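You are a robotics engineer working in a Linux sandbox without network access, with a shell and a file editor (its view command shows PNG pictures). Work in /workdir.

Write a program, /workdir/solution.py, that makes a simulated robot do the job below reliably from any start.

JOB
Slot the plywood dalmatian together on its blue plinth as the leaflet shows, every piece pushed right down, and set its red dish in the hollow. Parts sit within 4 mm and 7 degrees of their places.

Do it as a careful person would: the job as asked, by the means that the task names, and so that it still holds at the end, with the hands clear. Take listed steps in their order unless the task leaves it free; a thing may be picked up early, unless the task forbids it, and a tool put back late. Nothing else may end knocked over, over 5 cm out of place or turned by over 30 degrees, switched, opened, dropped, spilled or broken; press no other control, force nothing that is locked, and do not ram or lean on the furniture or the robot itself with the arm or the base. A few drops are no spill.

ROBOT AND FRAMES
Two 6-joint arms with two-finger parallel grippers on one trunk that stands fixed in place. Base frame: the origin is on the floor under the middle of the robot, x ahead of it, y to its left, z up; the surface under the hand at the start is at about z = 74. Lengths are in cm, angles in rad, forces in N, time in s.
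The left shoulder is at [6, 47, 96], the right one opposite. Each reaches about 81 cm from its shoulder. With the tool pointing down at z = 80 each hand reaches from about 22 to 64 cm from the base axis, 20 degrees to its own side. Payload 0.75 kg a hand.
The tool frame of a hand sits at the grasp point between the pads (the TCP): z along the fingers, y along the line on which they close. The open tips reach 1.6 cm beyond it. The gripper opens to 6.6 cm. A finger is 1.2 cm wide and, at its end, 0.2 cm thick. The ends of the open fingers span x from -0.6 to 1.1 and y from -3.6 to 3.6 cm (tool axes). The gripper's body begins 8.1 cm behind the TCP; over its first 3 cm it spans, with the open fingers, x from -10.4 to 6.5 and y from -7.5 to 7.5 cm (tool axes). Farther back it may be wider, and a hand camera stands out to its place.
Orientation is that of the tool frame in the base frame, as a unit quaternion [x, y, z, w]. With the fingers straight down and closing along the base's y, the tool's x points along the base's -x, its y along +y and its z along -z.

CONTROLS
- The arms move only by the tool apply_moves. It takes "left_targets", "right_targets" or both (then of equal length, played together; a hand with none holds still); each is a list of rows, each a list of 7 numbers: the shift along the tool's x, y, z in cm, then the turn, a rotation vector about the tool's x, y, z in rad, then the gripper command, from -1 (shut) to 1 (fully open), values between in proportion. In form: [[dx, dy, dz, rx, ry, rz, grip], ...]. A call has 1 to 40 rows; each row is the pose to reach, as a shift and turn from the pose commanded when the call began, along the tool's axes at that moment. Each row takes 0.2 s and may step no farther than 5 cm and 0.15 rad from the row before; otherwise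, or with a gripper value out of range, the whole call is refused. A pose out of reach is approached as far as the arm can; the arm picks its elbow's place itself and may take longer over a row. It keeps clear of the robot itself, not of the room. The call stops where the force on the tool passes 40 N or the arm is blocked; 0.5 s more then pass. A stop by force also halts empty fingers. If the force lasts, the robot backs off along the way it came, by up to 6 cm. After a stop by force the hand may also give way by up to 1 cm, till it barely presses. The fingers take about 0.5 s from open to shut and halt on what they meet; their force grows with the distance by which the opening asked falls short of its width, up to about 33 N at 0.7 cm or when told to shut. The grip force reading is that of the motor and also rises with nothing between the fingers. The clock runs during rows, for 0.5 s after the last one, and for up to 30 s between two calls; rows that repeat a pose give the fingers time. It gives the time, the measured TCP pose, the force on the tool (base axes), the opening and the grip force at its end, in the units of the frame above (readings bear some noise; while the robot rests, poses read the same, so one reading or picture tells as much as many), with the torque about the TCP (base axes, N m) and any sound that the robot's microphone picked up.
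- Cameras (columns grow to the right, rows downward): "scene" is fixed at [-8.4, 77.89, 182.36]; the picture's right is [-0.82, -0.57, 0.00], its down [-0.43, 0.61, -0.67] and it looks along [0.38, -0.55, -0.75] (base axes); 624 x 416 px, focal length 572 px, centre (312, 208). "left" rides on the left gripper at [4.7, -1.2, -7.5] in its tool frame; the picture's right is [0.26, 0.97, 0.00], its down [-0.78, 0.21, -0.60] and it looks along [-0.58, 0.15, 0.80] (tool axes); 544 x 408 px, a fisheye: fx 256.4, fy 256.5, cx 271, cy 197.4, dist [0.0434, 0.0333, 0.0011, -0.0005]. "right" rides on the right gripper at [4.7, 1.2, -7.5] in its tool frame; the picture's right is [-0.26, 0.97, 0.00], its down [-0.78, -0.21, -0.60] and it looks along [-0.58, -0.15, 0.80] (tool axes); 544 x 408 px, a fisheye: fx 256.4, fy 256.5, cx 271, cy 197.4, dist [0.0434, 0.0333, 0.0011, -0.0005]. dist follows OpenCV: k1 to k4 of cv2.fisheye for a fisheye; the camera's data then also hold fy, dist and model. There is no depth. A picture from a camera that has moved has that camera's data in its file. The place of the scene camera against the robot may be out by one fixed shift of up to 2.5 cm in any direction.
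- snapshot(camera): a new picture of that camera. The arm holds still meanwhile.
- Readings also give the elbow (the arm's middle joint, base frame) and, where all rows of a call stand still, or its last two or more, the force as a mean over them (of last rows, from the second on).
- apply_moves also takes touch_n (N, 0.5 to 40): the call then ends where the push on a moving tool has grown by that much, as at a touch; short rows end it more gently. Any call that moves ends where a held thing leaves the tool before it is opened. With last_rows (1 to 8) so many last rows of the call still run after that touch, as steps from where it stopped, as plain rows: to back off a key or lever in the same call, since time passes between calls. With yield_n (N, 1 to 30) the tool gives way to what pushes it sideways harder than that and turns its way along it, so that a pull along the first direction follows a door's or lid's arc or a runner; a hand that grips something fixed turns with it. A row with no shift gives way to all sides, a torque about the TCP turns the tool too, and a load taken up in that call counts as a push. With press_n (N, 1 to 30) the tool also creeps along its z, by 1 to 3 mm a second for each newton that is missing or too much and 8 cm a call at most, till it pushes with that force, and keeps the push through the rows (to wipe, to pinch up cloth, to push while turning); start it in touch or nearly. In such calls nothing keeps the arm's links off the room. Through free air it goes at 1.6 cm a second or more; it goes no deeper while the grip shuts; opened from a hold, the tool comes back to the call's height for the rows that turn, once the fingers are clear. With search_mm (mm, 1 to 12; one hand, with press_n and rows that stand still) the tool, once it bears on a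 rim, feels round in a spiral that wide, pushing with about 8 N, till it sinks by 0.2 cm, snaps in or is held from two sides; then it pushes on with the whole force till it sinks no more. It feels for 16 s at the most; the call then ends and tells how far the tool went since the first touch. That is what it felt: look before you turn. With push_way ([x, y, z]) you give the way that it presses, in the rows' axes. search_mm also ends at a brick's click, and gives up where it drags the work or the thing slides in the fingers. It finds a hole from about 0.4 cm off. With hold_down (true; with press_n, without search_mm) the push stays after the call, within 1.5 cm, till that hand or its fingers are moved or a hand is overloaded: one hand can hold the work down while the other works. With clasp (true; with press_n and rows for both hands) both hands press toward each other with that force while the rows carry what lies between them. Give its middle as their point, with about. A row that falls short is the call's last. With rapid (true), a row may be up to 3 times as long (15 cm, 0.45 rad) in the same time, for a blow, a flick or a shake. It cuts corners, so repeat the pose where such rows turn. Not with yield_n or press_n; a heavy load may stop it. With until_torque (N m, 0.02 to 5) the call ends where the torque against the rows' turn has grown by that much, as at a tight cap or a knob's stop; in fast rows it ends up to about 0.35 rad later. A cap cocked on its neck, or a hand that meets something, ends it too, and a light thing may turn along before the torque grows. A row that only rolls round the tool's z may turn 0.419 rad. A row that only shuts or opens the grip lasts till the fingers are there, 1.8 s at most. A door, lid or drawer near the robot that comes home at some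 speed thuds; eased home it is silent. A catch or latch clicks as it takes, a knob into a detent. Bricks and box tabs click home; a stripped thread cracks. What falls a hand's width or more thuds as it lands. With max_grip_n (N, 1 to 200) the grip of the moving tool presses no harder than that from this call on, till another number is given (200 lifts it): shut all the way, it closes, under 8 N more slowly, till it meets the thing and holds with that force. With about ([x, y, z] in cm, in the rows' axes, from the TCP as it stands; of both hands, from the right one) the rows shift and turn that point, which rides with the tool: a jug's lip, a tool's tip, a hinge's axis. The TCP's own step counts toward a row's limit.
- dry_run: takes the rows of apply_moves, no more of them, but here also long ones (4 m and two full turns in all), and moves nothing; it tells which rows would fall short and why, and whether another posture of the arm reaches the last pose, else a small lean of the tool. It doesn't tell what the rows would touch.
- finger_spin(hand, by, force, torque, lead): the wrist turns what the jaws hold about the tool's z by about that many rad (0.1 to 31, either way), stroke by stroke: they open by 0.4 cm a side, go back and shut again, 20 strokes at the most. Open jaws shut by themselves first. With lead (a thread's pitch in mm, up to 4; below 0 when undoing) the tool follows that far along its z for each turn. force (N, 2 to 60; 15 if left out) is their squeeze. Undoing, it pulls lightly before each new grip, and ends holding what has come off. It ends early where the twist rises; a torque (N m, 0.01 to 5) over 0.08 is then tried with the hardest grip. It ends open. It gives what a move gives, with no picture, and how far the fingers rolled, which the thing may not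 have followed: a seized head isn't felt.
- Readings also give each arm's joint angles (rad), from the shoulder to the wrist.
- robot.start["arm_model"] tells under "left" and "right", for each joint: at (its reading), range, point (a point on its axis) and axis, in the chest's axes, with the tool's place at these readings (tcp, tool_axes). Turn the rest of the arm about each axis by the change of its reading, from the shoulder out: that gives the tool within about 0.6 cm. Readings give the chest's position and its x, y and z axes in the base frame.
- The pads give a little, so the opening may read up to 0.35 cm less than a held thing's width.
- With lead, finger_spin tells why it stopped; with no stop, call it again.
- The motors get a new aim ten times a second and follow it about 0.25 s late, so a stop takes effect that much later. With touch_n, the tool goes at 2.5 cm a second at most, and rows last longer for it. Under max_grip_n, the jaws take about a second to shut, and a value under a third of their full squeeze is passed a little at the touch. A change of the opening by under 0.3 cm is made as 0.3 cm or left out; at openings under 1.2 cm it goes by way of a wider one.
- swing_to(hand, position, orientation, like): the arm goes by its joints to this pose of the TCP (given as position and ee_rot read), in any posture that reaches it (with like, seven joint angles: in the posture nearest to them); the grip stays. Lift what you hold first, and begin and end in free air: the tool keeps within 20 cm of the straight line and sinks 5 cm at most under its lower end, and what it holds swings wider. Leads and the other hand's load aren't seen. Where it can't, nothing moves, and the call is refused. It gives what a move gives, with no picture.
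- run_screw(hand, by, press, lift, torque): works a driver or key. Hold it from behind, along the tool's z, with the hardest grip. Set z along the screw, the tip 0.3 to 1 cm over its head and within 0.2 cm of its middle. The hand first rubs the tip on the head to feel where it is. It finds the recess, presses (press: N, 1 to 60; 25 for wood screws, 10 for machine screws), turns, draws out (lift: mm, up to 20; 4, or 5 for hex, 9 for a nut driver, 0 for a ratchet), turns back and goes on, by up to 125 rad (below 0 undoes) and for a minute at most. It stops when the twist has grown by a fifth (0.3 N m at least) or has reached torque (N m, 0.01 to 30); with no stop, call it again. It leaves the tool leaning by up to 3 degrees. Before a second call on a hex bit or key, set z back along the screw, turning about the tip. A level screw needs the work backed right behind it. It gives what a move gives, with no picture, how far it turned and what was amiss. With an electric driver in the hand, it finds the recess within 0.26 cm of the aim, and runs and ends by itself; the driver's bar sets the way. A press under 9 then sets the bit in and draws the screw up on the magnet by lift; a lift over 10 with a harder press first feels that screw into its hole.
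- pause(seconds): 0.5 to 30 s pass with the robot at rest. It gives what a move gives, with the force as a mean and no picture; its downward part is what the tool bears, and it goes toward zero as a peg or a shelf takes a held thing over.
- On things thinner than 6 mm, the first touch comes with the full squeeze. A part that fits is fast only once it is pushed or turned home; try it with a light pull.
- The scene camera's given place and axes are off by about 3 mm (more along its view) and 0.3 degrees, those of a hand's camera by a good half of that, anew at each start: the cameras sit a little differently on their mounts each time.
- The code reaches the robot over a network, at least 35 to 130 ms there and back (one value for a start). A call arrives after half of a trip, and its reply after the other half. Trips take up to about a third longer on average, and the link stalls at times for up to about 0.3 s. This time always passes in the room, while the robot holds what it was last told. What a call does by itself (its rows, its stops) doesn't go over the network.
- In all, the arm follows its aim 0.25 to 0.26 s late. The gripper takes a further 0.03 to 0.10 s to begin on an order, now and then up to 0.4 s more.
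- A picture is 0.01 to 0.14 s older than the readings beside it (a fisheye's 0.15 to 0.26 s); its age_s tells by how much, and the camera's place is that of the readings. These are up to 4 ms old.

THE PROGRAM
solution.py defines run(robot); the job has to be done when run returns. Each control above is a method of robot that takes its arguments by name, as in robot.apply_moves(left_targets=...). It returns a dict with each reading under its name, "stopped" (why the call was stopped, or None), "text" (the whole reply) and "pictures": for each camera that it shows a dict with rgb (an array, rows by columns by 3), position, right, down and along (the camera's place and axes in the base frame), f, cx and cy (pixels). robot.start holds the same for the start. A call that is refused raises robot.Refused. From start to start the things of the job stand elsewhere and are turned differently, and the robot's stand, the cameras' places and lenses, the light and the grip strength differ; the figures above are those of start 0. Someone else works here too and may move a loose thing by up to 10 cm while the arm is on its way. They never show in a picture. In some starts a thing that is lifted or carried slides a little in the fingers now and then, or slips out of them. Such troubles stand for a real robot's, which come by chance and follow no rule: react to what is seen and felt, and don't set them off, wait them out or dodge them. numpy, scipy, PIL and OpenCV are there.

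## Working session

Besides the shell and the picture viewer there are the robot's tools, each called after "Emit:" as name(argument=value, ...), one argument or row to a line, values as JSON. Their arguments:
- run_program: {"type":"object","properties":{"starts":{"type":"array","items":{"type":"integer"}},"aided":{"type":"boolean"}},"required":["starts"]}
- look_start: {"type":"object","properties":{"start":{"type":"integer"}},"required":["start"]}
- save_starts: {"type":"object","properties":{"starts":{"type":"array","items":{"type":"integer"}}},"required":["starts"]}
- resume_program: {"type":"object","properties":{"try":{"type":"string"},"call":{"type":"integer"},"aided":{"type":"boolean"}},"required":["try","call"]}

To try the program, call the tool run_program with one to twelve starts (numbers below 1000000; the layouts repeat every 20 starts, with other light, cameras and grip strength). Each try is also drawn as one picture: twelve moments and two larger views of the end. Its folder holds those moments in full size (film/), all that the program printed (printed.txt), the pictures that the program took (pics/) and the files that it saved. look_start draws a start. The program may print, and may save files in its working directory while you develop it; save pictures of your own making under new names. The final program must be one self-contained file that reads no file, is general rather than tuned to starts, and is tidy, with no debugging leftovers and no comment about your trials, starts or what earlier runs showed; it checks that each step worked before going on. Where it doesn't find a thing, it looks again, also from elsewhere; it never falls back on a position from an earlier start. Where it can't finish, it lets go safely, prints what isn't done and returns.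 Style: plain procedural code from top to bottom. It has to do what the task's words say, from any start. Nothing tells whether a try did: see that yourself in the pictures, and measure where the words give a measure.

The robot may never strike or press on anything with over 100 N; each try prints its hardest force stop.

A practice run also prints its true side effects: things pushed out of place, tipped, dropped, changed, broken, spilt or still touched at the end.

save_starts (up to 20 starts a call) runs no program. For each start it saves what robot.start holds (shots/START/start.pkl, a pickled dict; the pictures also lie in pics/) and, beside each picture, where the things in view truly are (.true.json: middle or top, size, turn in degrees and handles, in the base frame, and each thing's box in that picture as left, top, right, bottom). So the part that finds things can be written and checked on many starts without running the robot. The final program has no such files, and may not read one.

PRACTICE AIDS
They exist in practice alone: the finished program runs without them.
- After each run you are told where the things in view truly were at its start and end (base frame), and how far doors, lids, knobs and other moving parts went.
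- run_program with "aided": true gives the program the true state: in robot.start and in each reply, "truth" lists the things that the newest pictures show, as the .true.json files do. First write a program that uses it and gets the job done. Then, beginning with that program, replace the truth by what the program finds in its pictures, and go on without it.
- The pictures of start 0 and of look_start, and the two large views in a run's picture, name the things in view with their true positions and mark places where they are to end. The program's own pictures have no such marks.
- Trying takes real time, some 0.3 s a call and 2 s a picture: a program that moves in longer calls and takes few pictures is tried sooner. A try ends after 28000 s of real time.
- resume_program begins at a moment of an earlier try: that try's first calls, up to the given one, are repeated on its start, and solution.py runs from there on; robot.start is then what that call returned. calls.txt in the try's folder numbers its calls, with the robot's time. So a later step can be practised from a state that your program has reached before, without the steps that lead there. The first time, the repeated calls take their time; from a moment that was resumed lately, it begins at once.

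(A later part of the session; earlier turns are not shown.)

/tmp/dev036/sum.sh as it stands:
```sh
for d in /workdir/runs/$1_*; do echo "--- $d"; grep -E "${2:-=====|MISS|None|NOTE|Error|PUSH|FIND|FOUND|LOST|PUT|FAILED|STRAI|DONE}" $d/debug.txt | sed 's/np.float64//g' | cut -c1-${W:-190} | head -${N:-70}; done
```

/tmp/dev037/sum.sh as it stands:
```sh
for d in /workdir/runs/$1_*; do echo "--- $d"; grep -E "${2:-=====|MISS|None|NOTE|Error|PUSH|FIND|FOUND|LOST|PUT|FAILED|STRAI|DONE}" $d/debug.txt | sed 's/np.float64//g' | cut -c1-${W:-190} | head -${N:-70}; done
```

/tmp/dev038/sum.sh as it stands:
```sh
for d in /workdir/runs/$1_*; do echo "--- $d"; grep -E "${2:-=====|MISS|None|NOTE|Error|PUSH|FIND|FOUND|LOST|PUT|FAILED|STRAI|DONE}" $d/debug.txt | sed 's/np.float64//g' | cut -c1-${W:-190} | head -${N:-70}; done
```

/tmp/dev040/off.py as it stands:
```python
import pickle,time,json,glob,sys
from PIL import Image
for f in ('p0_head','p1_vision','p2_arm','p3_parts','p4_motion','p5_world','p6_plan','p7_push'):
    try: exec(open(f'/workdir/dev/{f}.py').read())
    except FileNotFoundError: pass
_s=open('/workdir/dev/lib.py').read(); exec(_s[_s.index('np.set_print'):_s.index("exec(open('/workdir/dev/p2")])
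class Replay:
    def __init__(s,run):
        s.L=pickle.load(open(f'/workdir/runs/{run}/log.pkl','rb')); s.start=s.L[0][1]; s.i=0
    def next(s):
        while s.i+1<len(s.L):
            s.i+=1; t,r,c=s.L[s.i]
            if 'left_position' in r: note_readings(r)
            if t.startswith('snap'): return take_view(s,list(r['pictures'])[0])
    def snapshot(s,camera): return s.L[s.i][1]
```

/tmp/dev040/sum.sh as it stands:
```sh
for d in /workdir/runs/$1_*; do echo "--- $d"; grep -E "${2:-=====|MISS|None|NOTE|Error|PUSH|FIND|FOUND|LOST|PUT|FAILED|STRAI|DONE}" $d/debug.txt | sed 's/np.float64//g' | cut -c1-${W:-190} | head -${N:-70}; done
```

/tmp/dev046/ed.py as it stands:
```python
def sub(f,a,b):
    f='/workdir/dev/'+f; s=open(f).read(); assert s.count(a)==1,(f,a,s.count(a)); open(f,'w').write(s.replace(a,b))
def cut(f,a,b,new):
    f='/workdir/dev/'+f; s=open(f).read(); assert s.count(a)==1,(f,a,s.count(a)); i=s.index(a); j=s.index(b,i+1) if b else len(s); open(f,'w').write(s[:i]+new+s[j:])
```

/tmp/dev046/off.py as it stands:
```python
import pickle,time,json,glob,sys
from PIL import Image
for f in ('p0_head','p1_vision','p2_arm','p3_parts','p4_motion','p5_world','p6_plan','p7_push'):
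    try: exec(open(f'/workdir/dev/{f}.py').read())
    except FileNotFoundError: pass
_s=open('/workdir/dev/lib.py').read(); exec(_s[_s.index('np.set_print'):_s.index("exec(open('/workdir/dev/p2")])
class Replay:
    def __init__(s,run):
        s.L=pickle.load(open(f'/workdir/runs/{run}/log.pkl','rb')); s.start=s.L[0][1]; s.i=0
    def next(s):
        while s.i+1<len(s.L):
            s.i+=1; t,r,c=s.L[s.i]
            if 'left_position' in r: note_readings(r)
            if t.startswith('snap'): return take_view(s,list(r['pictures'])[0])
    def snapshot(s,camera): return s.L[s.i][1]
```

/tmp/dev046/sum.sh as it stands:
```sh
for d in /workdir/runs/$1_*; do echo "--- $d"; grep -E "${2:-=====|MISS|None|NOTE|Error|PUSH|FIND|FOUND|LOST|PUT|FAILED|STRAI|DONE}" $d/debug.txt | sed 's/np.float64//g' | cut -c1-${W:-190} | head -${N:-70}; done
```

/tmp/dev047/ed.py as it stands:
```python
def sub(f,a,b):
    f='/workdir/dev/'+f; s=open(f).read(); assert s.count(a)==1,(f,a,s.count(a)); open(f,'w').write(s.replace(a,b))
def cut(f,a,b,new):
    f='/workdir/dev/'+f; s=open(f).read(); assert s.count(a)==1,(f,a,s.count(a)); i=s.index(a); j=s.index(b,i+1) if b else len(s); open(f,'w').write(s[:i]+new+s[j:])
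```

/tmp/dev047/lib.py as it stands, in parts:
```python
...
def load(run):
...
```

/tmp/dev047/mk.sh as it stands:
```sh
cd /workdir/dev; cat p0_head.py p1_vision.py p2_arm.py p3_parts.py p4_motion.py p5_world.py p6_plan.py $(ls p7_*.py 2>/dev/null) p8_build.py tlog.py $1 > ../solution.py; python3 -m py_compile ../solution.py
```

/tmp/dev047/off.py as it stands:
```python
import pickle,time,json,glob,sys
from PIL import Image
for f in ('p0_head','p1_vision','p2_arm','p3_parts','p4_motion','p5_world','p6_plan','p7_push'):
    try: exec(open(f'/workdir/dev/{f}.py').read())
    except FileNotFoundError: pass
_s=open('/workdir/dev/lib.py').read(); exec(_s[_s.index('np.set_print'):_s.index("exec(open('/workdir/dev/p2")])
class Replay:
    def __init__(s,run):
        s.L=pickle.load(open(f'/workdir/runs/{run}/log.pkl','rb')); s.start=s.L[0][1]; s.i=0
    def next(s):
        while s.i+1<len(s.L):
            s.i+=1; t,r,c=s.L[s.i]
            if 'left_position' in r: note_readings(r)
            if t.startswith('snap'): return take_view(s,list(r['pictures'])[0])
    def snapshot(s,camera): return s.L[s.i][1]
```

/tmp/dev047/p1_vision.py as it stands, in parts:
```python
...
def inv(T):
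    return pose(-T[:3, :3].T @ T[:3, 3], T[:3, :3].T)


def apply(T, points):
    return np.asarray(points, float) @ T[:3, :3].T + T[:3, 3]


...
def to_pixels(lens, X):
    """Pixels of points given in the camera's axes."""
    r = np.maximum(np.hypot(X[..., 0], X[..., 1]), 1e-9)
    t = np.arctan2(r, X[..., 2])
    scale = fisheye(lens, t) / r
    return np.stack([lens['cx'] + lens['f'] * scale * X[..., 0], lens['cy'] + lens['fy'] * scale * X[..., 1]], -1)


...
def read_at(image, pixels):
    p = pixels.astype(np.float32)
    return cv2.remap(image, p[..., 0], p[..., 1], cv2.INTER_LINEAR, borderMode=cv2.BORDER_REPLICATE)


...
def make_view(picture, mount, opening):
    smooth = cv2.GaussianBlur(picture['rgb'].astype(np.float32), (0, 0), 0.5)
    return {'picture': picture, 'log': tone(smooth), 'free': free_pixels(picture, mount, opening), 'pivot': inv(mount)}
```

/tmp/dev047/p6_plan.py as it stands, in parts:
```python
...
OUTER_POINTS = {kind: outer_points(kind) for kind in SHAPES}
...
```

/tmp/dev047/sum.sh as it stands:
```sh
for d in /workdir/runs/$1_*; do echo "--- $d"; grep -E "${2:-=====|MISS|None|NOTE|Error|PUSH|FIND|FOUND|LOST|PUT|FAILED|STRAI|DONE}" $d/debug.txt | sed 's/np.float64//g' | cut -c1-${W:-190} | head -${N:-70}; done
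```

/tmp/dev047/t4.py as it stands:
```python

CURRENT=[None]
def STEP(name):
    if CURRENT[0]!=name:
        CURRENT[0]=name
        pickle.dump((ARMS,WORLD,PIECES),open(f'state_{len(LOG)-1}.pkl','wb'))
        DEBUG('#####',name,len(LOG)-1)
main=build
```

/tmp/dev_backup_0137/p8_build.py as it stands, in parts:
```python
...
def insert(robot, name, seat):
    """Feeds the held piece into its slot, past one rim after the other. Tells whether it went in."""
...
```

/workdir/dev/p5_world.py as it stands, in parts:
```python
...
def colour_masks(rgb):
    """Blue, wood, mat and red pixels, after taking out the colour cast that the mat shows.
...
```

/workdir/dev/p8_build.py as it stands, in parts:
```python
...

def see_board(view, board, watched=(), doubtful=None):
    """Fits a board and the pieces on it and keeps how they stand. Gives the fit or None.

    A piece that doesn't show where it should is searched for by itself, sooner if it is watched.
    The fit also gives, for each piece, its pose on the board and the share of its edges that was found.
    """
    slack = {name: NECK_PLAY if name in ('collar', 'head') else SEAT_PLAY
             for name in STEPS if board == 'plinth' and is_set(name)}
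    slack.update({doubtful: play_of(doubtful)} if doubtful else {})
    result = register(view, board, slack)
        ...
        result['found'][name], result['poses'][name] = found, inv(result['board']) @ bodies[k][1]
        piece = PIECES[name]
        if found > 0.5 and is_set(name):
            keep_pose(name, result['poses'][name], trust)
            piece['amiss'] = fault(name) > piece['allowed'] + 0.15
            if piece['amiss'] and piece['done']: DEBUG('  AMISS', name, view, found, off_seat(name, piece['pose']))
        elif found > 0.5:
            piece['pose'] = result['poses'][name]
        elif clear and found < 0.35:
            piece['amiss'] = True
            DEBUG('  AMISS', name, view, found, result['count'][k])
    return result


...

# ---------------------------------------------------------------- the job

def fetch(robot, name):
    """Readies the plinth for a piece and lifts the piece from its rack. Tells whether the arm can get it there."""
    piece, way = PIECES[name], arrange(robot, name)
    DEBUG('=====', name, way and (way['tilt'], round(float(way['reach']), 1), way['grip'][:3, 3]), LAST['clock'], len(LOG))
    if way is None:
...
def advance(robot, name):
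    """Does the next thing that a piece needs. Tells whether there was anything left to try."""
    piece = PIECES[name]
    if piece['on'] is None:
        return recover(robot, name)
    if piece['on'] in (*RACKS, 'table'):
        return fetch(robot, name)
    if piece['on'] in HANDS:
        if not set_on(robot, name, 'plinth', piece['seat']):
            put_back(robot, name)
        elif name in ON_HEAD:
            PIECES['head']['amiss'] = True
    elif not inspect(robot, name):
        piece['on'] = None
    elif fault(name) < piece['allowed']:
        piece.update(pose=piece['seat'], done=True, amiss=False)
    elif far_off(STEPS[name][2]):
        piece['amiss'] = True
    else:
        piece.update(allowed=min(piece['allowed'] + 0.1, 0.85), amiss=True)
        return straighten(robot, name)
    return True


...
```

View /tmp/x.png

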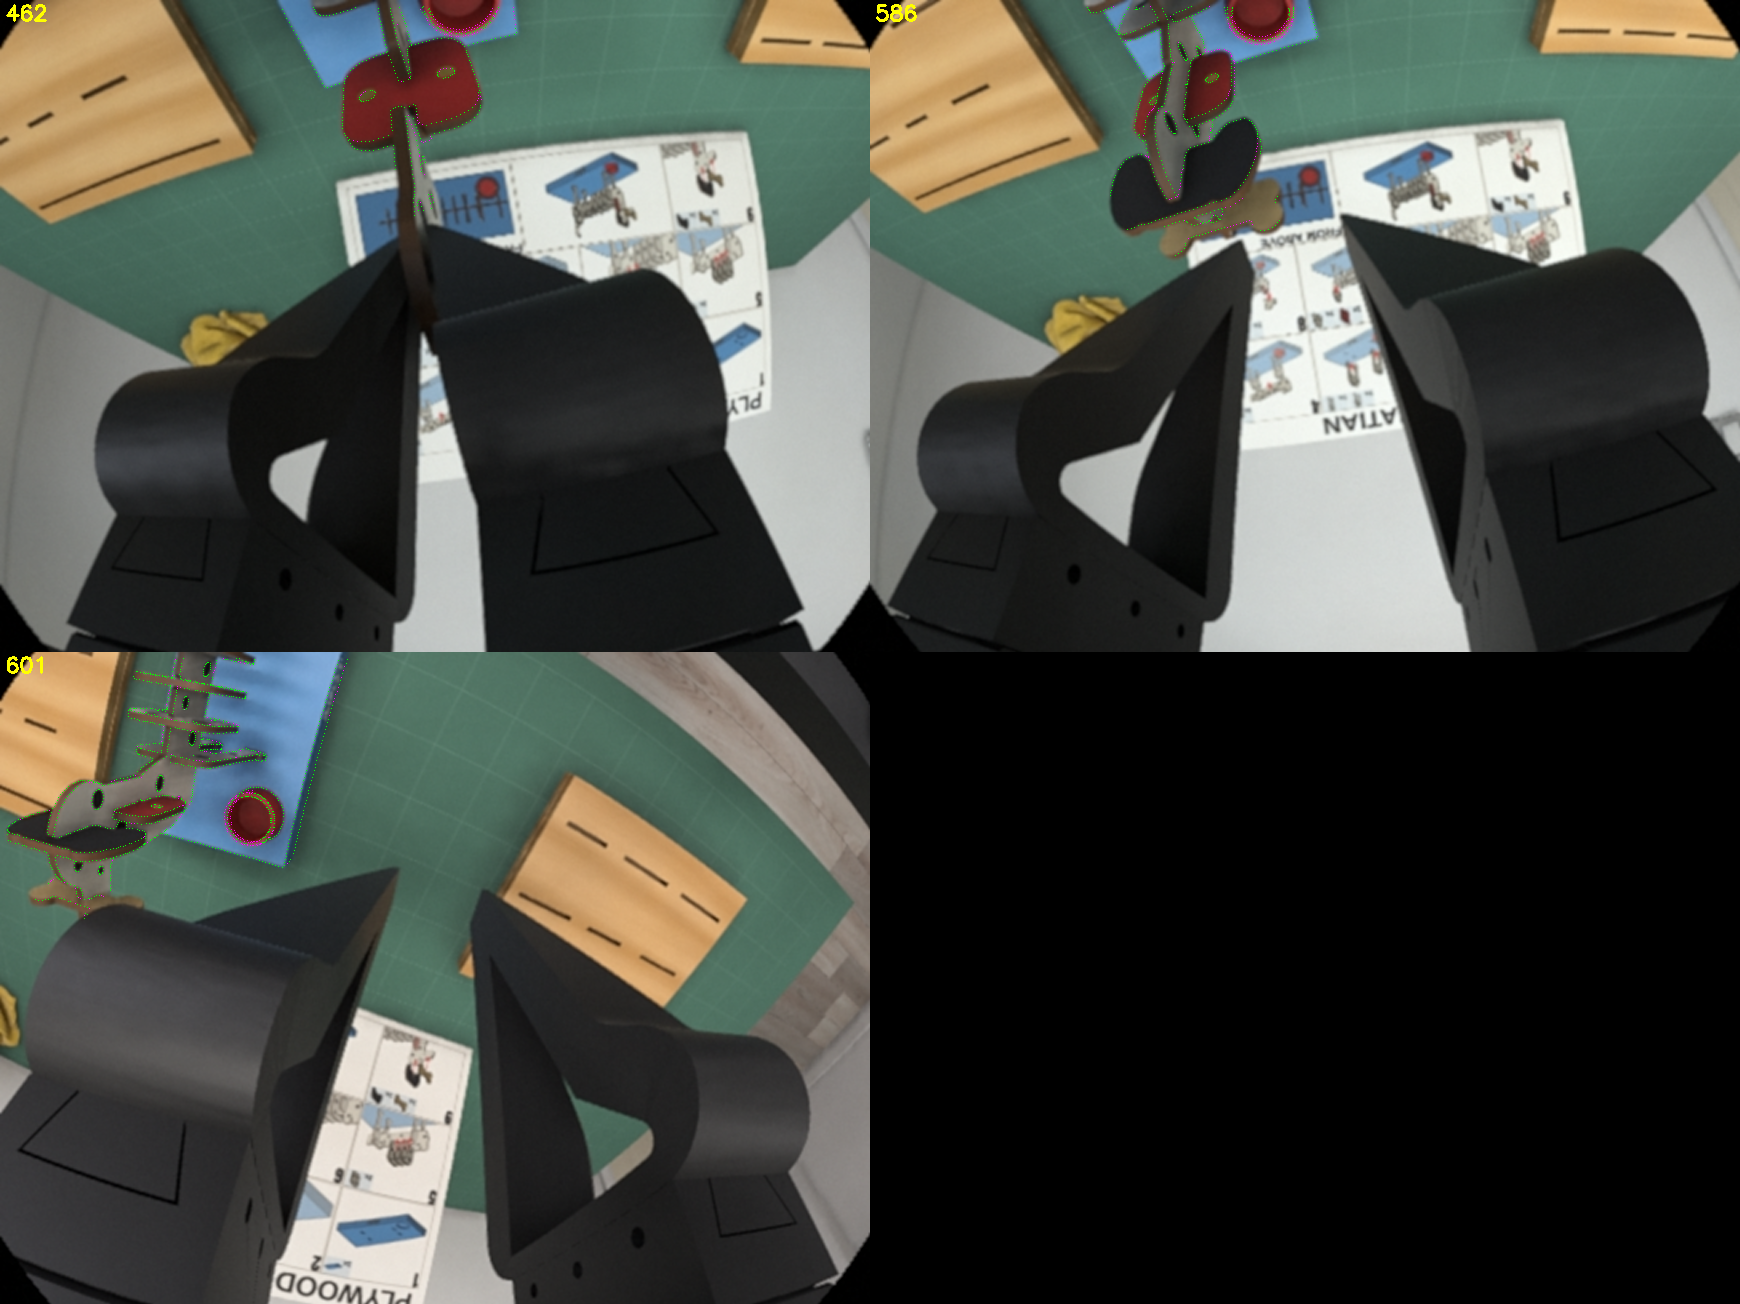

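```bash
cd /workdir; grep -n "def read_at" -A8 dev/p1_vision.py; grep -n "def to_pixels" -A14 dev/p1_vision.py; grep -h "AMISS dish" runs/04[2367]*/debug.txt | wc -l; cat > /tmp/red.py <<'EOF'
exec(open('/workdir/dev/off.py').read())
import re
for f in sorted(glob.glob('/workdir/runs/04[67]*/debug.txt')):
    ids=[int(x) for x in re.findall(r'AMISS dish #(\d+)',open(f).read())]
    if not ids: continue
    d=f[:-9]; L=pickle.load(open(d+'log.pkl','rb')); F=pickle.load(open(d+'fits.pkl','rb'))
    for i in ids:
        ff=[x for x in F if x['i']==i and any(b[0]=='dish' for b in x['bodies']) and len(x['wanted'])>3][-1]
        T=[b[1] for b in ff['bodies'] if b[0]=='dish'][0]; pic=list(L[i][1]['pictures'].values())[0]
        view=make_view(pic,ff['mount'],ff['opening'])
        px=to_pixels(pic,apply(inv(ff['out'])@T,0.7*OUTER_POINTS['dish']))[None]
        red=read_at(colour_masks(pic['rgb'])['dish'].astype(np.float32),px); free=read_at(view['free'].astype(np.float32),px)
        print(d[-13:],i,red.mean().round(2),free.mean().round(2))
EOF
python3 /tmp/red.py
```

```text
190:def read_at(image, pixels):
191-    p = pixels.astype(np.float32)
192-    return cv2.remap(image, p[..., 0], p[..., 1], cv2.INTER_LINEAR, borderMode=cv2.BORDER_REPLICATE)
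193-
194-
195-def edge_points(shape, T, eye):
196-    """A body's edge points, in its own axes and in the room, and their directions. Some depend on the eye's place."""
197-    u, v = (shape['outline'] - apply(inv(T), eye)[:2]).T
198-    facing = u * np.roll(v, -1) > v * np.roll(u, -1)
146:def to_pixels(lens, X):
147-    """Pixels of points given in the camera's axes."""
148-    r = np.maximum(np.hypot(X[..., 0], X[..., 1]), 1e-9)
149-    t = np.arctan2(r, X[..., 2])
150-    scale = fisheye(lens, t) / r
151-    return np.stack([lens['cx'] + lens['f'] * scale * X[..., 0], lens['cy'] + lens['fy'] * scale * X[..., 1]], -1)
152-
153-
154-def to_rays(lens, pixels):
155-    """Unit rays in the camera's axes through these pixels."""
156-    q = (pixels - (lens['cx'], lens['cy'])) / (lens['f'], lens['fy'])
157-    r = np.maximum(np.linalg.norm(q, axis=-1), 1e-9)
158-    angles = np.linspace(0, 1.5, 600)
159-    t = np.interp(r, fisheye(lens, angles), angles)
160-    return np.concatenate([q * (np.sin(t) / r)[..., None], np.cos(t)[..., None]], -1)
17
046_start160/ 517 1.0 0.47
046_start171/ 602 1.0 1.0
046_start171/ 618 1.0 0.99
047_start175/ 632 0.17 1.0
047_start180/ 462 1.0 0.43
047_start180/ 483 1.0 0.48
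047_start180/ 532 1.0 0.5
047_start180/ 586 1.0 0.61
047_start180/ 601 1.0 1.0
047_start191/ 637 0.68 1.0
```

```bash
cd /workdir/dev; python3 - <<'EOF'
import sys; sys.path.insert(0,'/workdir/dev')
from ed import *
sub('p8_build.py','''        elif clear and found < 0.35:
''','''        elif clear and found < 0.35 and not (name == 'dish' and is_red(view, inv(result['camera']) @ bodies[k][1])):
''')
sub('p8_build.py','''def see_board(view, board, watched=(), doubtful=None):
''','''def is_red(view, T):
    """Whether the view is red where the dish would be at this pose, given in the camera's axes."""
    pixels = to_pixels(view['picture'], apply(T, 0.7 * OUTER_POINTS['dish']))
    return read_at(colour_masks(view['picture']['rgb'])['dish'].astype(np.float32), pixels[None]).mean() > 0.65


def see_board(view, board, watched=(), doubtful=None):
''')
sub('p8_build.py','''        piece.update(pose=piece['seat'], done=True, amiss=False)
''','''        piece.update(pose=piece['seat'], done=True, amiss=False)
        if name == 'dish':
            # From now on it is seen only from afar, where its tilt is hard to tell.
            piece['allowed'] = MOST_ALLOWED
''')
sub('p8_build.py',"min(piece['allowed'] + 0.1, 0.85)","min(piece['allowed'] + 0.1, MOST_ALLOWED)")
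sub('p8_build.py','''# ---------------------------------------------------------------- the job

''','''# ---------------------------------------------------------------- the job

MOST_ALLOWED = 0.85


''')
EOF
sh mk.sh t4.py
```

```text
(no output)
```

Emit:
run_program(
  starts=[182,191,200,201,203,204,205,206,208,209,210,213],
  aided=true,
)

```text
start 182: the program ran to its end; ended at 1364 s after 625 calls; force stops 0; side effects: none; picture: runs/051_start182/film.png
truly, at the start (base frame, cm): blue dog plinth middle [49.5, 0.3, 75.4], turned -98.0 degrees; hind legs middle [56.8, 38.7, 80.7], turned -90.0 degrees; front legs middle [56.8, 30.5, 80.7], turned -90.0 degrees; rump middle [56.8, 23.3, 77.9], turned -90.0 degrees; large rib middle [49.3, 38.6, 78.2], turned -90.0 degrees; small rib middle [49.3, 30.7, 77.4], turned -90.0 degrees; large rib middle [49.3, 23.4, 78.2], turned -90.0 degrees; black ears middle [41.8, 38.7, 77.3], turned -90.0 degrees; large rib middle [41.8, 30.4, 78.2], turned -90.0 degrees; small rib middle [41.8, 23.3, 77.4], turned -90.0 degrees; backbone middle [57.7, -30.4, 78.4], turned -89.0 degrees; dog head middle [50.1, -24.3, 78.5], turned -89.0 degrees; dog tail middle [50.3, -32.7, 78.5], turned -89.0 degrees; red collar middle [50.4, -39.0, 77.7], turned -89.0 degrees; plywood bone middle [42.6, -24.5, 76.7], turned -89.0 degrees; toy dog dish middle [43.7, -35.7, 76.4], turned -89.0 degrees
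truly, at the end (base frame, cm): blue dog plinth middle [42.7, -7.8, 75.4], turned 0.0 degrees; hind legs middle [49.5, -7.7, 81.1], turned -90.0 degrees; front legs middle [36.3, -7.8, 81.1], turned -90.0 degrees; rump middle [51.8, -7.7, 85.3], turned -90.0 degrees; large rib middle [38.5, -7.7, 84.8], turned 90.0 degrees; small rib middle [45.2, -7.7, 85.2], turned -90.0 degrees; large rib middle [40.7, -7.7, 84.8], turned -89.0 degrees; black ears middle [33.5, -7.7, 94.2], turned 90.0 degrees; large rib middle [42.9, -7.7, 84.8], turned 91.0 degrees; small rib middle [47.3, -7.7, 85.2], turned 90.0 degrees; backbone middle [42.3, -7.7, 86.0], turned 0.0 degrees; dog head middle [32.0, -7.7, 92.5], turned 1.0 degrees; dog tail middle [52.3, -7.6, 89.1], turned 0.0 degrees; red collar middle [33.9, -7.7, 89.1], turned -89.0 degrees; plywood bone middle [29.7, -7.7, 93.5], turned -90.0 degrees; toy dog dish middle [31.6, -11.1, 77.4], turned -87.0 degrees
The dog is built and its dish is set.

start 191: the program ran to its end; ended at 1401 s after 647 calls; force stops 0; side effects: none; picture: runs/051_start191/film.png
truly, at the start (base frame, cm): blue dog plinth middle [45.7, 14.6, 75.4], turned -134.0 degrees; hind legs middle [51.8, 53.7, 80.7], turned -90.0 degrees; front legs middle [51.8, 45.5, 80.7], turned -90.0 degrees; rump middle [51.8, 38.3, 77.9], turned -90.0 degrees; large rib middle [44.3, 53.7, 78.2], turned -90.0 degrees; small rib middle [44.3, 45.7, 77.4], turned -90.0 degrees; large rib middle [44.3, 38.5, 78.2], turned -90.0 degrees; black ears middle [36.8, 53.7, 77.3], turned -90.0 degrees; large rib middle [36.8, 45.5, 78.2], turned -90.0 degrees; small rib middle [36.8, 38.3, 77.4], turned -90.0 degrees; backbone middle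 [52.3, -15.6, 78.4], turned -89.0 degrees; dog head middle [44.7, -9.6, 78.5], turned -89.0 degrees; dog tail middle [44.8, -18.0, 78.5], turned -89.0 degrees; red collar middle [44.9, -24.2, 77.7], turned -89.0 degrees; plywood bone middle [37.2, -9.7, 76.7], turned -89.0 degrees; toy dog dish middle [38.2, -20.8, 76.4], turned -89.0 degrees
truly, at the end (base frame, cm): blue dog plinth middle [35.2, 3.1, 75.3], turned 179.0 degrees; hind legs middle [28.3, 3.2, 81.0], turned 89.0 degrees; front legs middle [41.5, 3.1, 81.1], turned 89.0 degrees; rump middle [26.1, 3.2, 85.2], turned -91.0 degrees; large rib middle [39.3, 3.1, 84.7], turned 89.0 degrees; small rib middle [32.7, 3.1, 85.1], turned 90.0 degrees; large rib middle [37.1, 3.1, 84.7], turned 89.0 degrees; black ears middle [44.2, 3.0, 94.2], turned 90.0 degrees; large rib middle [34.9, 3.1, 84.7], turned 89.0 degrees; small rib middle [30.5, 3.1, 85.1], turned 89.0 degrees; backbone middle [35.5, 3.1, 85.9], turned 179.0 degrees; dog head middle [45.7, 3.0, 92.4], turned 180.0 degrees; dog tail middle [25.6, 3.2, 88.9], turned 179.0 degrees; red collar middle [43.9, 3.0, 89.1], turned -90.0 degrees; plywood bone middle [47.9, 3.0, 93.5], turned -91.0 degrees; toy dog dish middle [46.4, 6.2, 77.4], turned -47.0 degrees
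The dog is built and its dish is set.

start 200: the simulator could not run this start; take another

start 201: the program ran to its end; ended at 1366 s after 612 calls; force stops 1, the hardest at 40 N; side effects: none; picture: runs/051_start201/film.png
truly, at the start (base frame, cm): blue dog plinth middle [38.1, 12.3, 75.4], turned -87.0 degrees; hind legs middle [46.8, 48.7, 80.7], turned -90.0 degrees; front legs middle [46.8, 40.5, 80.7], turned -90.0 degrees; rump middle [46.8, 33.3, 77.9], turned -90.0 degrees; large rib middle [39.3, 48.7, 78.2], turned -90.0 degrees; small rib middle [39.3, 40.7, 77.4], turned -90.0 degrees; large rib middle [39.3, 33.5, 78.2], turned -90.0 degrees; black ears middle [31.8, 48.7, 77.3], turned -90.0 degrees; large rib middle [31.8, 40.5, 78.2], turned -90.0 degrees; small rib middle [31.8, 33.3, 77.4], turned -90.0 degrees; backbone middle [50.4, -19.3, 78.4], turned -90.0 degrees; dog head middle [42.9, -13.1, 78.5], turned -90.0 degrees; dog tail middle [42.9, -21.5, 78.5], turned -90.0 degrees; red collar middle [42.9, -27.8, 77.7], turned -90.0 degrees; plywood bone middle [35.4, -13.1, 76.7], turned -90.0 degrees; toy dog dish middle [36.3, -24.3, 76.4], turned -90.0 degrees
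truly, at the end (base frame, cm): blue dog plinth middle [33.3, 0.7, 75.4], turned -1.0 degrees; hind legs middle [40.1, 0.6, 81.1], turned -91.0 degrees; front legs middle [26.9, 0.7, 81.1], turned -91.0 degrees; rump middle [42.3, 0.6, 85.3], turned 89.0 degrees; large rib middle [29.1, 0.7, 84.8], turned 90.0 degrees; small rib middle [35.7, 0.7, 85.2], turned -90.0 degrees; large rib middle [31.3, 0.7, 84.8], turned 90.0 degrees; black ears middle [24.2, 0.8, 94.2], turned 89.0 degrees; large rib middle [33.5, 0.7, 84.8], turned 90.0 degrees; small rib middle [37.9, 0.7, 85.2], turned 89.0 degrees; backbone middle [32.9, 0.7, 86.0], turned -1.0 degrees; dog head middle [22.7, 0.8, 92.5], turned 0.0 degrees; dog tail middle [42.8, 0.6, 89.1], turned -3.0 degrees; red collar middle [24.6, 0.8, 89.1], turned -90.0 degrees; plywood bone middle [20.4, 0.8, 93.5], turned -90.0 degrees; toy dog dish middle [22.1, -2.4, 77.4], turned 104.0 degrees
The dog is built and its dish is set.

start 203: the program ran to its end; ended at 1150 s after 523 calls; force stops 0; side effects: none; picture: runs/051_start203/film.png
truly, at the start (base frame, cm): blue dog plinth middle [41.6, 0.6, 75.4], turned 2.0 degrees; hind legs middle [46.8, 38.7, 80.7], turned -90.0 degrees; front legs middle [46.8, 30.5, 80.7], turned -90.0 degrees; rump middle [46.8, 23.3, 77.9], turned -90.0 degrees; large rib middle [39.3, 38.7, 78.2], turned -90.0 degrees; small rib middle [39.3, 30.7, 77.4], turned -90.0 degrees; large rib middle [39.3, 23.5, 78.2], turned -90.0 degrees; black ears middle [31.8, 38.7, 77.3], turned -90.0 degrees; large rib middle [31.8, 30.5, 78.2], turned -90.0 degrees; small rib middle [31.8, 23.3, 77.4], turned -90.0 degrees; backbone middle [47.2, -29.6, 78.4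], turned -94.0 degrees; dog head middle [40.2, -22.9, 78.5], turned -94.0 degrees; dog tail middle [39.6, -31.2, 78.5], turned -94.0 degrees; red collar middle [39.1, -37.5, 77.7], turned -94.0 degrees; plywood bone middle [32.8, -22.3, 76.7], turned -94.0 degrees; toy dog dish middle [32.8, -33.5, 76.4], turned -94.0 degrees
truly, at the end (base frame, cm): blue dog plinth middle [33.6, -0.3, 75.4], turned 34.0 degrees; hind legs middle [39.2, 3.6, 81.1], turned 124.0 degrees; front legs middle [28.3, -3.9, 81.1], turned -56.0 degrees; rump middle [41.0, 4.8, 85.3], turned -56.0 degrees; large rib middle [30.1, -2.7, 84.8], turned -55.0 degrees; small rib middle [35.5, 1.1, 85.2], turned -56.0 degrees; large rib middle [31.9, -1.4, 84.8], turned -55.0 degrees; black ears middle [26.1, -5.5, 94.2], turned 124.0 degrees; large rib middle [33.7, -0.2, 84.8], turned 124.0 degrees; small rib middle [37.4, 2.3, 85.2], turned 124.0 degrees; backbone middle [33.3, -0.5, 86.0], turned 34.0 degrees; dog head middle [24.9, -6.4, 92.5], turned 34.0 degrees; dog tail middle [41.4, 5.0, 89.1], turned 34.0 degrees; red collar middle [26.4, -5.3, 89.1], turned -55.0 degrees; plywood bone middle [23.0, -7.7, 93.5], turned -56.0 degrees; toy dog dish middle [26.2, -9.3, 77.4], turned 81.0 degrees
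The dog is built and its dish is set.

start 204: the program ran to its end; ended at 1426 s after 639 calls; force stops 0; side effects: none; picture: runs/051_start204/film.png
truly, at the start (base frame, cm): blue dog plinth middle [47.6, 11.5, 75.4], turned -98.0 degrees; hind legs middle [51.8, 48.7, 80.7], turned -90.0 degrees; front legs middle [51.8, 40.5, 80.7], turned -90.0 degrees; rump middle [51.8, 33.3, 77.9], turned -90.0 degrees; large rib middle [44.3, 48.7, 78.2], turned -90.0 degrees; small rib middle [44.3, 40.7, 77.4], turned -90.0 degrees; large rib middle [44.3, 33.5, 78.2], turned -90.0 degrees; black ears middle [36.8, 48.7, 77.3], turned -90.0 degrees; large rib middle [36.8, 40.5, 78.2], turned -90.0 degrees; small rib middle [36.8, 33.3, 77.4], turned -90.0 degrees; backbone middle [55.1, -20.2, 78.4], turned -83.0 degrees; dog head middle [46.9, -14.9, 78.5], turned -83.0 degrees; dog tail middle [47.9, -23.3, 78.5], turned -83.0 degrees; red collar middle [48.6, -29.5, 77.7], turned -83.0 degrees; plywood bone middle [39.5, -15.8, 76.7], turned -83.0 degrees; toy dog dish middle [41.7, -26.8, 76.4], turned -83.0 degrees
truly, at the end (base frame, cm): blue dog plinth middle [36.5, -2.5, 75.4], turned 9.0 degrees; hind legs middle [43.2, -1.3, 81.1], turned 99.0 degrees; front legs middle [30.2, -3.5, 81.1], turned -81.0 degrees; rump middle [45.4, -1.0, 85.3], turned 99.0 degrees; large rib middle [32.4, -3.2, 84.8], turned 100.0 degrees; small rib middle [38.9, -2.1, 85.2], turned 100.0 degrees; large rib middle [34.6, -2.8, 84.8], turned -80.0 degrees; black ears middle [27.5, -4.1, 94.2], turned 100.0 degrees; large rib middle [36.7, -2.4, 84.8], turned 100.0 degrees; small rib middle [41.1, -1.7, 85.2], turned 100.0 degrees;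 backbone middle [36.1, -2.5, 86.0], turned 10.0 degrees; dog head middle [25.9, -4.3, 92.5], turned 10.0 degrees; dog tail middle [45.8, -0.9, 89.1], turned 9.0 degrees; red collar middle [27.8, -4.0, 89.1], turned -81.0 degrees; plywood bone middle [23.7, -4.7, 93.5], turned -78.0 degrees; toy dog dish middle [26.0, -7.6, 77.4], turned 76.0 degrees
The dog is built and its dish is set.

start 205: the program ran to its end; ended at 1092 s after 494 calls; force stops 0; side effects: none; picture: runs/051_start205/film.png
truly, at the start (base frame, cm): blue dog plinth middle [43.3, 2.6, 75.4], turned 10.0 degrees; hind legs middle [51.8, 43.7, 80.7], turned -90.0 degrees; front legs middle [51.8, 35.5, 80.7], turned -90.0 degrees; rump middle [51.8, 28.3, 77.9], turned -90.0 degrees; large rib middle [44.3, 43.6, 78.2], turned -90.0 degrees; small rib middle [44.3, 35.7, 77.4], turned -90.0 degrees; large rib middle [44.3, 28.4, 78.2], turned -90.0 degrees; black ears middle [36.8, 43.7, 77.3], turned -90.0 degrees; large rib middle [36.8, 35.4, 78.2], turned -90.0 degrees; small rib middle [36.8, 28.3, 77.4], turned -90.0 degrees; backbone middle [52.5, -26.8, 78.4], turned -93.0 degrees; dog head middle [45.3, -20.2, 78.5], turned -93.0 degrees; dog tail middle [44.9, -28.6, 78.5], turned -93.0 degrees; red collar middle [44.6, -34.8, 77.7], turned -93.0 degrees; plywood bone middle [37.8, -19.8, 76.7], turned -93.0 degrees; toy dog dish middle [38.2, -31.0, 76.4], turned -93.0 degrees
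truly, at the end (base frame, cm): blue dog plinth middle [38.1, -2.6, 75.4], turned 25.0 degrees; hind legs middle [44.2, 0.3, 81.1], turned 115.0 degrees; front legs middle [32.3, -5.4, 81.1], turned -65.0 degrees; rump middle [46.2, 1.2, 85.3], turned -65.0 degrees; large rib middle [34.2, -4.4, 84.8], turned 115.0 degrees; small rib middle [40.2, -1.6, 85.2], turned 115.0 degrees; large rib middle [36.3, -3.5, 84.8], turned 115.0 degrees; black ears middle [29.8, -6.6, 94.2], turned 116.0 degrees; large rib middle [38.2, -2.6, 84.8], turned 115.0 degrees; small rib middle [42.2, -0.7, 85.2], turned 115.0 degrees; backbone middle [37.7, -2.8, 86.0], turned 25.0 degrees; dog head middle [28.4, -7.2, 92.5], turned 26.0 degrees; dog tail middle [46.7, 1.4, 89.1], turned 25.0 degrees; red collar middle [30.1, -6.4, 89.1], turned -65.0 degrees; plywood bone middle [26.4, -8.2, 93.5], turned -64.0 degrees; toy dog dish middle [29.3, -10.5, 77.4], turned 32.0 degrees
The dog is built and its dish is set.

start 206: the program ran to its end; ended at 1526 s after 698 calls; force stops 0; side effects: none; picture: runs/051_start206/film.png
truly, at the start (base frame, cm): blue dog plinth middle [42.3, 2.1, 75.4], turned -161.0 degrees; hind legs middle [51.8, 43.7, 80.7], turned -90.0 degrees; front legs middle [51.8, 35.5, 80.7], turned -90.0 degrees; rump middle [51.8, 28.3, 77.9], turned -90.0 degrees; large rib middle [44.3, 43.6, 78.2], turned -90.0 degrees; small rib middle [44.3, 35.7, 77.4], turned -90.0 degrees; large rib middle [44.3, 28.4, 78.2], turned -90.0 degrees; black ears middle [36.8, 43.7, 77.3], turned -90.0 degrees; large rib middle [36.8, 35.4, 78.2], turned -90.0 degrees; small rib middle [36.8, 28.3, 77.4], turned -90.0 degrees; backbone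 middle [54.0, -25.8, 78.4], turned -90.0 degrees; dog head middle [46.6, -19.6, 78.5], turned -90.0 degrees; dog tail middle [46.5, -28.0, 78.5], turned -90.0 degrees; red collar middle [46.5, -34.3, 77.7], turned -90.0 degrees; plywood bone middle [39.1, -19.6, 76.7], turned -90.0 degrees; toy dog dish middle [39.9, -30.8, 76.4], turned -90.0 degrees
truly, at the end (base frame, cm): blue dog plinth middle [28.6, 8.3, 75.4], turned 89.0 degrees; hind legs middle [28.7, 15.1, 81.1], turned -1.0 degrees; front legs middle [28.4, 1.9, 81.1], turned 179.0 degrees; rump middle [28.8, 17.3, 85.3], turned -2.0 degrees; large rib middle [28.5, 4.1, 84.8], turned 179.0 degrees; small rib middle [28.6, 10.7, 85.2], turned 179.0 degrees; large rib middle [28.5, 6.3, 84.8], turned 179.0 degrees; black ears middle [28.4, -0.9, 94.2], turned 179.0 degrees; large rib middle [28.6, 8.5, 84.8], turned 179.0 degrees; small rib middle [28.7, 12.9, 85.2], turned 179.0 degrees; backbone middle [28.6, 7.9, 86.0], turned 88.0 degrees; dog head middle [28.4, -2.5, 92.5], turned 89.0 degrees; red collar middle [28.4, -0.5, 89.2], turned 179.0 degrees; plywood bone middle [28.3, -4.7, 93.5], turned 179.0 degrees; toy dog dish middle [31.6, -3.0, 77.4], turned -9.0 degrees; rib holder middle [43.2, 36.5, 75.2], turned -90.0 degrees
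The dog is built and its dish is set.

start 208: the program ran to its end; ended at 1298 s after 571 calls; force stops 0; side effects: none; picture: runs/051_start208/film.png
truly, at the start (base frame, cm): blue dog plinth middle [39.1, 9.7, 75.4], turned 81.0 degrees; front legs middle [46.8, 40.5, 80.7], turned -90.0 degrees; rump middle [46.8, 33.3, 77.9], turned -90.0 degrees; large rib middle [39.3, 48.6, 78.2], turned -90.0 degrees; small rib middle [39.3, 40.7, 77.4], turned -90.0 degrees; large rib middle [39.3, 33.4, 78.2], turned -90.0 degrees; black ears middle [31.8, 48.7, 77.3], turned -90.0 degrees; large rib middle [31.8, 40.4, 78.2], turned -90.0 degrees; small rib middle [31.8, 33.3, 77.4], turned -90.0 degrees; backbone middle [49.8, -22.0, 78.4], turned -95.0 degrees; dog head middle [42.8, -15.2, 78.5], turned -95.0 degrees; dog tail middle [42.1, -23.6, 78.5], turned -95.0 degrees; red collar middle [41.6, -29.8, 77.7], turned -95.0 degrees; plywood bone middle [35.3, -14.6, 76.7], turned -95.0 degrees; toy dog dish middle [35.3, -25.9, 76.4], turned -95.0 degrees; backbone holder middle [41.5, -21.3, 75.2], turned -95.0 degrees
truly, at the end (base frame, cm): blue dog plinth middle [28.2, 2.0, 75.4], turned 63.0 degrees; hind legs middle [31.3, 8.1, 81.1], turned 153.0 degrees; front legs middle [25.4, -3.7, 81.1], turned 153.0 degrees; rump middle [32.3, 10.0, 85.3], turned -27.0 degrees; large rib middle [26.3, -1.8, 84.8], turned 153.0 degrees; small rib middle [29.4, 4.1, 85.2], turned 154.0 degrees; large rib middle [27.3, 0.2, 84.8], turned 153.0 degrees; black ears middle [24.1, -6.1, 94.2], turned 153.0 degrees; large rib middle [28.3, 2.2, 84.8], turned 154.0 degrees; small rib middle [30.3, 6.1, 85.2], turned 153.0 degrees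; backbone middle [28.1, 1.6, 86.0], turned 63.0 degrees; dog head middle [23.4, -7.5, 92.5], turned 63.0 degrees; dog tail middle [32.5, 10.4, 89.1], turned 63.0 degrees; red collar middle [24.3, -5.8, 89.2], turned -27.0 degrees; plywood bone middle [22.4, -9.5, 93.5], turned -28.0 degrees; toy dog dish middle [26.1, -9.5, 77.4], turned 36.0 degrees
The dog is built and its dish is set.

start 209: the program ran to its end; ended at 1362 s after 581 calls; force stops 0; side effects: none; picture: runs/051_start209/film.png
truly, at the start (base frame, cm): blue dog plinth middle [35.9, 9.0, 75.4], turned -79.0 degrees; hind legs middle [46.8, 48.7, 80.7], turned -90.0 degrees; front legs middle [46.8, 40.5, 80.7], turned -90.0 degrees; rump middle [46.8, 33.3, 77.9], turned -90.0 degrees; large rib middle [39.3, 48.6, 78.2], turned -90.0 degrees; small rib middle [39.3, 40.7, 77.4], turned -90.0 degrees; large rib middle [39.3, 33.4, 78.2], turned -90.0 degrees; black ears middle [31.8, 48.7, 77.3], turned -90.0 degrees; large rib middle [31.8, 40.4, 78.2], turned -90.0 degrees; small rib middle [31.8, 33.3, 77.4], turned -90.0 degrees; backbone middle [49.2, -22.4, 78.4], turned -96.0 degrees; dog head middle [42.4, -15.5, 78.5], turned -96.0 degrees; dog tail middle [41.5, -23.8, 78.5], turned -96.0 degrees; red collar middle [40.9, -30.0, 77.7], turned -96.0 degrees; plywood bone middle [34.9, -14.7, 76.7], turned -96.0 degrees; toy dog dish middle [34.7, -26.0, 76.4], turned -96.0 degrees
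truly, at the end (base frame, cm): blue dog plinth middle [33.4, -2.0, 75.4], turned -2.0 degrees; hind legs middle [40.1, -2.2, 81.1], turned 88.0 degrees; front legs middle [26.9, -1.8, 81.1], turned 88.0 degrees; rump middle [42.3, -2.3, 85.3], turned 88.0 degrees; large rib middle [29.2, -1.8, 84.8], turned 88.0 degrees; small rib middle [35.8, -2.1, 85.2], turned 88.0 degrees; large rib middle [31.4, -1.9, 84.8], turned 88.0 degrees; black ears middle [24.2, -1.7, 94.2], turned 88.0 degrees; large rib middle [33.6, -2.0, 84.8], turned 88.0 degrees; small rib middle [38.0, -2.2, 85.2], turned 88.0 degrees; backbone middle [32.9, -2.0, 86.0], turned -2.0 degrees; dog head middle [22.7, -1.6, 92.5], turned -2.0 degrees; dog tail middle [42.8, -2.4, 89.1], turned -2.0 degrees; red collar middle [24.6, -1.7, 89.1], turned -92.0 degrees; plywood bone middle [20.4, -1.6, 93.5], turned -92.0 degrees; toy dog dish middle [22.1, -4.8, 77.4], turned 100.0 degrees
The dog is built and its dish is set.

start 210: the program ran to its end; ended at 1503 s after 644 calls; force stops 0; side effects: none; picture: runs/051_start210/film.png
truly, at the start (base frame, cm): blue dog plinth middle [43.4, 5.8, 75.4], turned -15.0 degrees; hind legs middle [51.8, 48.7, 80.7], turned -90.0 degrees; front legs middle [51.8, 40.5, 80.7], turned -90.0 degrees; rump middle [51.8, 33.3, 77.9], turned -90.0 degrees; large rib middle [44.3, 48.7, 78.2], turned -90.0 degrees; small rib middle [44.3, 40.7, 77.4], turned -90.0 degrees; large rib middle [44.3, 33.5, 78.2], turned -90.0 degrees; black ears middle [36.8, 48.7, 77.3], turned -90.0 degrees; large rib middle [36.8, 40.5, 78.2], turned -90.0 degrees; small rib middle [36.8, 33.3, 77.4], turned -90.0 degrees; backbone middle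 [51.8, -19.5, 78.4], turned -90.0 degrees; dog head middle [44.3, -13.3, 78.5], turned -90.0 degrees; dog tail middle [44.3, -21.7, 78.5], turned -90.0 degrees; red collar middle [44.3, -27.9, 77.7], turned -90.0 degrees; plywood bone middle [36.8, -13.3, 76.7], turned -90.0 degrees; toy dog dish middle [37.7, -24.5, 76.4], turned -90.0 degrees
truly, at the end (base frame, cm): blue dog plinth middle [36.1, -0.1, 75.3], turned 3.0 degrees; hind legs middle [42.8, 0.2, 81.1], turned 93.0 degrees; front legs middle [29.7, -0.4, 81.0], turned -87.0 degrees; rump middle [45.0, 0.2, 85.3], turned 92.0 degrees; large rib middle [31.8, -0.3, 84.7], turned 92.0 degrees; small rib middle [38.4, -0.1, 85.1], turned 92.0 degrees; large rib middle [34.0, -0.2, 84.7], turned 92.0 degrees; black ears middle [26.8, -0.4, 94.1], turned -87.0 degrees; large rib middle [36.2, -0.1, 84.7], turned 92.0 degrees; small rib middle [40.6, 0.0, 85.1], turned 92.0 degrees; backbone middle [35.6, -0.2, 85.9], turned 2.0 degrees; dog head middle [25.3, -0.5, 92.3], turned 2.0 degrees; dog tail middle [45.4, 0.2, 89.1], turned 2.0 degrees; red collar middle [27.2, -0.4, 89.0], turned -88.0 degrees; plywood bone middle [23.0, -0.6, 93.3], turned -87.0 degrees; toy dog dish middle [25.0, -4.0, 77.2], turned 67.0 degrees
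The dog is built and its dish is set.

start 213: the simulator could not run this start; take another
```

```bash
cd /workdir; python3 /tmp/fin.py 051; N=16 W=150 sh dev/sum.sh 051 "MISS|NOT HOME|BESIDE|CANNOT|AMISS|ADRIFT|TIGHT|FELT|STRAIGHTEN|PUT BACK|LOST|FAILED|FIND|dog None|NO GRASP|Error|SURPRISE|NOTE"
```

```text
051_start182  back -0.40 +0.10 86.0 t0 | bone -13.00 +0.10 93.5 t0 | coll -8.80 +0.10 89.1 t1 | ears -9.20 +0.10 94.2 t0 | head -10.70 +0.10 92.5 t0 | tail 9.60 +0.20 89.1 t3
051_start191  back -0.30 -0.01 85.9 t0 | bone -12.70 -0.12 93.5 t1 | coll -8.70 -0.05 89.1 t2 | ears -9.00 -0.06 94.2 t1 | head -10.50 -0.08 92.4 t1 | tail 9.60 +0.07 88.9 t1
051_start201  back -0.40 -0.01 86.0 t0 | bone -12.90 -0.13 93.5 t0 | coll -8.70 -0.05 89.1 t0 | ears -9.10 -0.06 94.2 t0 | head -10.60 -0.09 92.5 t0 | tail 9.50 +0.07 89.1 t0
051_start203  back -0.36 +0.00 86.0 t0 | bone -12.93 -0.21 93.5 t0 | coll -8.77 -0.12 89.1 t1 | ears -9.13 -0.12 94.2 t0 | head -10.62 -0.19 92.5 t0 | tail 9.43 +0.03 89.1 t3
051_start204  back -0.40 +0.06 86.0 t0 | bone -12.99 -0.17 93.5 t0 | coll -8.83 -0.12 89.1 t1 | ears -9.14 -0.17 94.2 t0 | head -10.75 -0.12 92.5 t0 | tail 9.44 +0.13 89.1 t0
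051_start205  back -0.45 -0.01 86.0 t0 | bone -12.97 -0.13 93.5 t0 | coll -8.86 -0.06 89.1 t0 | ears -9.21 -0.12 94.2 t0 | head -10.74 -0.07 92.5 t0 | tail 9.48 -0.01 89.1 t0
051_start206  back -0.40 -0.01 86.0 t0 | bone -13.00 +0.07 93.5 t0 | coll -8.80 +0.05 89.2 t2 | ears -9.20 +0.04 94.2 t0 | head -10.80 +0.01 92.5 t0 | tail 9.50 -0.03 89.1 t0
051_start208  back -0.40 -0.09 86.0 t0 | bone -12.88 -0.05 93.5 t0 | coll -8.72 -0.07 89.2 t3 | ears -9.08 -0.02 94.2 t0 | head -10.64 -0.04 92.5 t0 | tail 9.44 -0.02 89.1 t0
051_start209  back -0.50 -0.02 86.0 t0 | bone -13.01 -0.05 93.5 t0 | coll -8.81 -0.01 89.1 t0 | ears -9.20 -0.02 94.2 t0 | head -10.71 +0.03 92.5 t0 | tail 9.41 -0.07 89.1 t0
051_start210  back -0.50 -0.07 85.9 t0 | bone -13.11 +0.19 93.3 t0 | coll -8.90 +0.17 89.0 t1 | ears -9.30 +0.19 94.1 t0 | head -10.81 +0.17 92.3 t0 | tail 9.30 -0.19 89.1 t0
--- /workdir/runs/051_start182
FIND plinth [ 47.06   0.55 273.91]
MISS 1.16
MISS 1.62
  ADRIFT? #617 [(38, (0.73)), (28, (0.72)), (-4, (0.73))] [array([-0.08,  0.1 , -0.03]), array([-0.04,  0.  , -0.03])]
--- /workdir/runs/051_start191
FIND plinth [ 35.62   2.56 183.39]
FIND plinth [ 34.41   2.39 180.74]
MISS 1.56
MISS 1.84
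STRAIGHTEN head [ 0.1   0.22 -0.02 -0.34 -0.48  3.25] 0.61 False [3.07 5.11 0.  ]
STRAIGHTEN head [-0.08  0.41  0.    0.26  0.62  4.6 ] 1.04 False [3.07 5.11 0.  ]
  ADRIFT? #566 [(43, (0.0)), (21, (0.22))] [array([0.  , 0.29, 0.07]), array([ 0.08, -0.01,  0.06])]
STRAIGHTEN head [-0.1   0.36 -0.    0.25  1.53  3.99] 0.94 False [3.07 5.11 0.  ]
  AMISS head #622 0.98 [-0.01  0.08  0.13  2.17  1.94 -0.93]
STRAIGHTEN head [-0.01  0.08  0.13  2.17  1.94 -0.93] 1.20 False [3.48 6.01 0.  ]
--- /workdir/runs/051_start200
--- /workdir/runs/051_start201
FIND plinth [ 38.14  11.9  272.16]
  SURPRISE plinth #25 220.53 [ 6.7  -2.81 -1.26  0.57  0.29  2.01]
NOTE 32 stopped in row 4 (left hand): the force on the tool passed its limit at 40 N (the readings are from after the stop); the commanded pose is now
MISS 2.84
MISS 0.79
STRAIGHTEN head [ 0.01  0.   -0.11 -1.39 -0.4  -0.26] 0.66 False [1.36 5.4  0.  ]
  AMISS head #556 0.79 [ 0.19  0.    0.1   0.94  2.22 -1.97]
STRAIGHTEN head [ 0.19  0.    0.1   0.94  2.22 -1.97] 1.15 False [1.36 5.4  0.  ]
--- /workdir/runs/051_start203
FIND plinth [32.46  0.13 33.64]
NOTE 72 stopped in row 2 (right hand): it sank and bears again, or is held from two sides; the commanded pose is now the measured one ['stopped in row
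FELT 0.48 [-0.2  -0.05 -0.09]
MISS 1.83
--- /workdir/runs/051_start204
MISS 1.39
MISS 1.43
FIND plinth [ 36.32  -2.62 369.01]
MISS 0.95
  AMISS head #568 0.89 [ 0.17  0.33 -0.09  0.21 -0.03  8.94]
  AMISS head #577 0.88 [-0.11  0.55 -0.06  0.34  0.2  13.1 ]
STRAIGHTEN head [-0.11  0.55 -0.06  0.34  0.2  13.1 ] 1.96 False [1.36 5.4  0.  ]
--- /workdir/runs/051_start205
MISS 0.87
--- /workdir/runs/051_start206
MISS 1.94
MISS 1.96
MISS 1.99
MISS 1.57
MISS 2.99
  AMISS backbone #602 0.87 [ 0.36  0.    0.   -0.04 -0.46  0.02]
  AMISS large rib a #602 0.95 [ 0.03 -0.    0.35  0.04  0.18  0.13]
  AMISS large rib b #602 0.99 [0.03 0.   0.35 0.2  0.01 0.07]
  AMISS large rib c #602 0.99 [0.02 0.   0.34 0.33 0.45 0.08]
  AMISS small rib a #602 0.98 [0.02 0.   0.32 0.3  0.6  0.03]
  AMISS small rib b #602 0.98 [0.02 0.   0.31 0.42 0.33 0.01]
  AMISS collar #602 0.52 [ 0.01  0.    0.36 -1.67 -0.61  0.18]
  AMISS head #602 0.97 [ 0.31  0.48  0.19  5.11 -0.12 12.32]
NOT HOME 0.54
MISS 0.54
  AMISS head #604 0.95 [0.25 0.25 0.04 1.75 0.55 3.72]
--- /workdir/runs/051_start208
MISS 1.46
MISS 1.49
MISS 1.74
MISS 1.23
STRAIGHTEN head [ 0.2   0.03 -0.02  0.32 -0.79 -2.04] 0.71 False [1.21 5.39 0.  ]
MISS 1.04
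  AMISS head #533 0.93 [ 0.07  0.02 -0.14 -3.92 -1.89  0.2 ]
  AMISS head #539 0.83 [ 0.23  0.   -0.17 -3.38 -0.39 -0.22]
  AMISS head #548 0.26 178.55
  AMISS bone #548 0.51 [-0.34  0.44 -0.14 -0.09 -0.84  3.03]
  AMISS head #550 0.24 71.28
  AMISS bone #554 0.55 [-0.44  0.44 -0.11  0.99 -2.5   2.95]
--- /workdir/runs/051_start209
MISS 1.80
MISS 1.11
--- /workdir/runs/051_start210
MISS 1.93
MISS 1.88
MISS 1.69
MISS 1.78
FIND plinth [ 36.08  -0.12 362.83]
  AMISS head #559 0.94 [ 0.12  0.44 -0.1  -0.32 -1.11 11.8 ]
NOT HOME 0.68
MISS 0.68
  AMISS head #566 0.89 [ 0.18  0.19 -0.12  1.39 -0.21  5.82]
  AMISS dish #573 0.13 47.84
  AMISS head #575 0.84 [ 0.25  0.33 -0.06  0.69 -0.23  3.06]
STRAIGHTEN head [ 0.25  0.33 -0.06  0.69 -0.23  3.06] 1.05 False [1.36 5.4  0.  ]
--- /workdir/runs/051_start213
```

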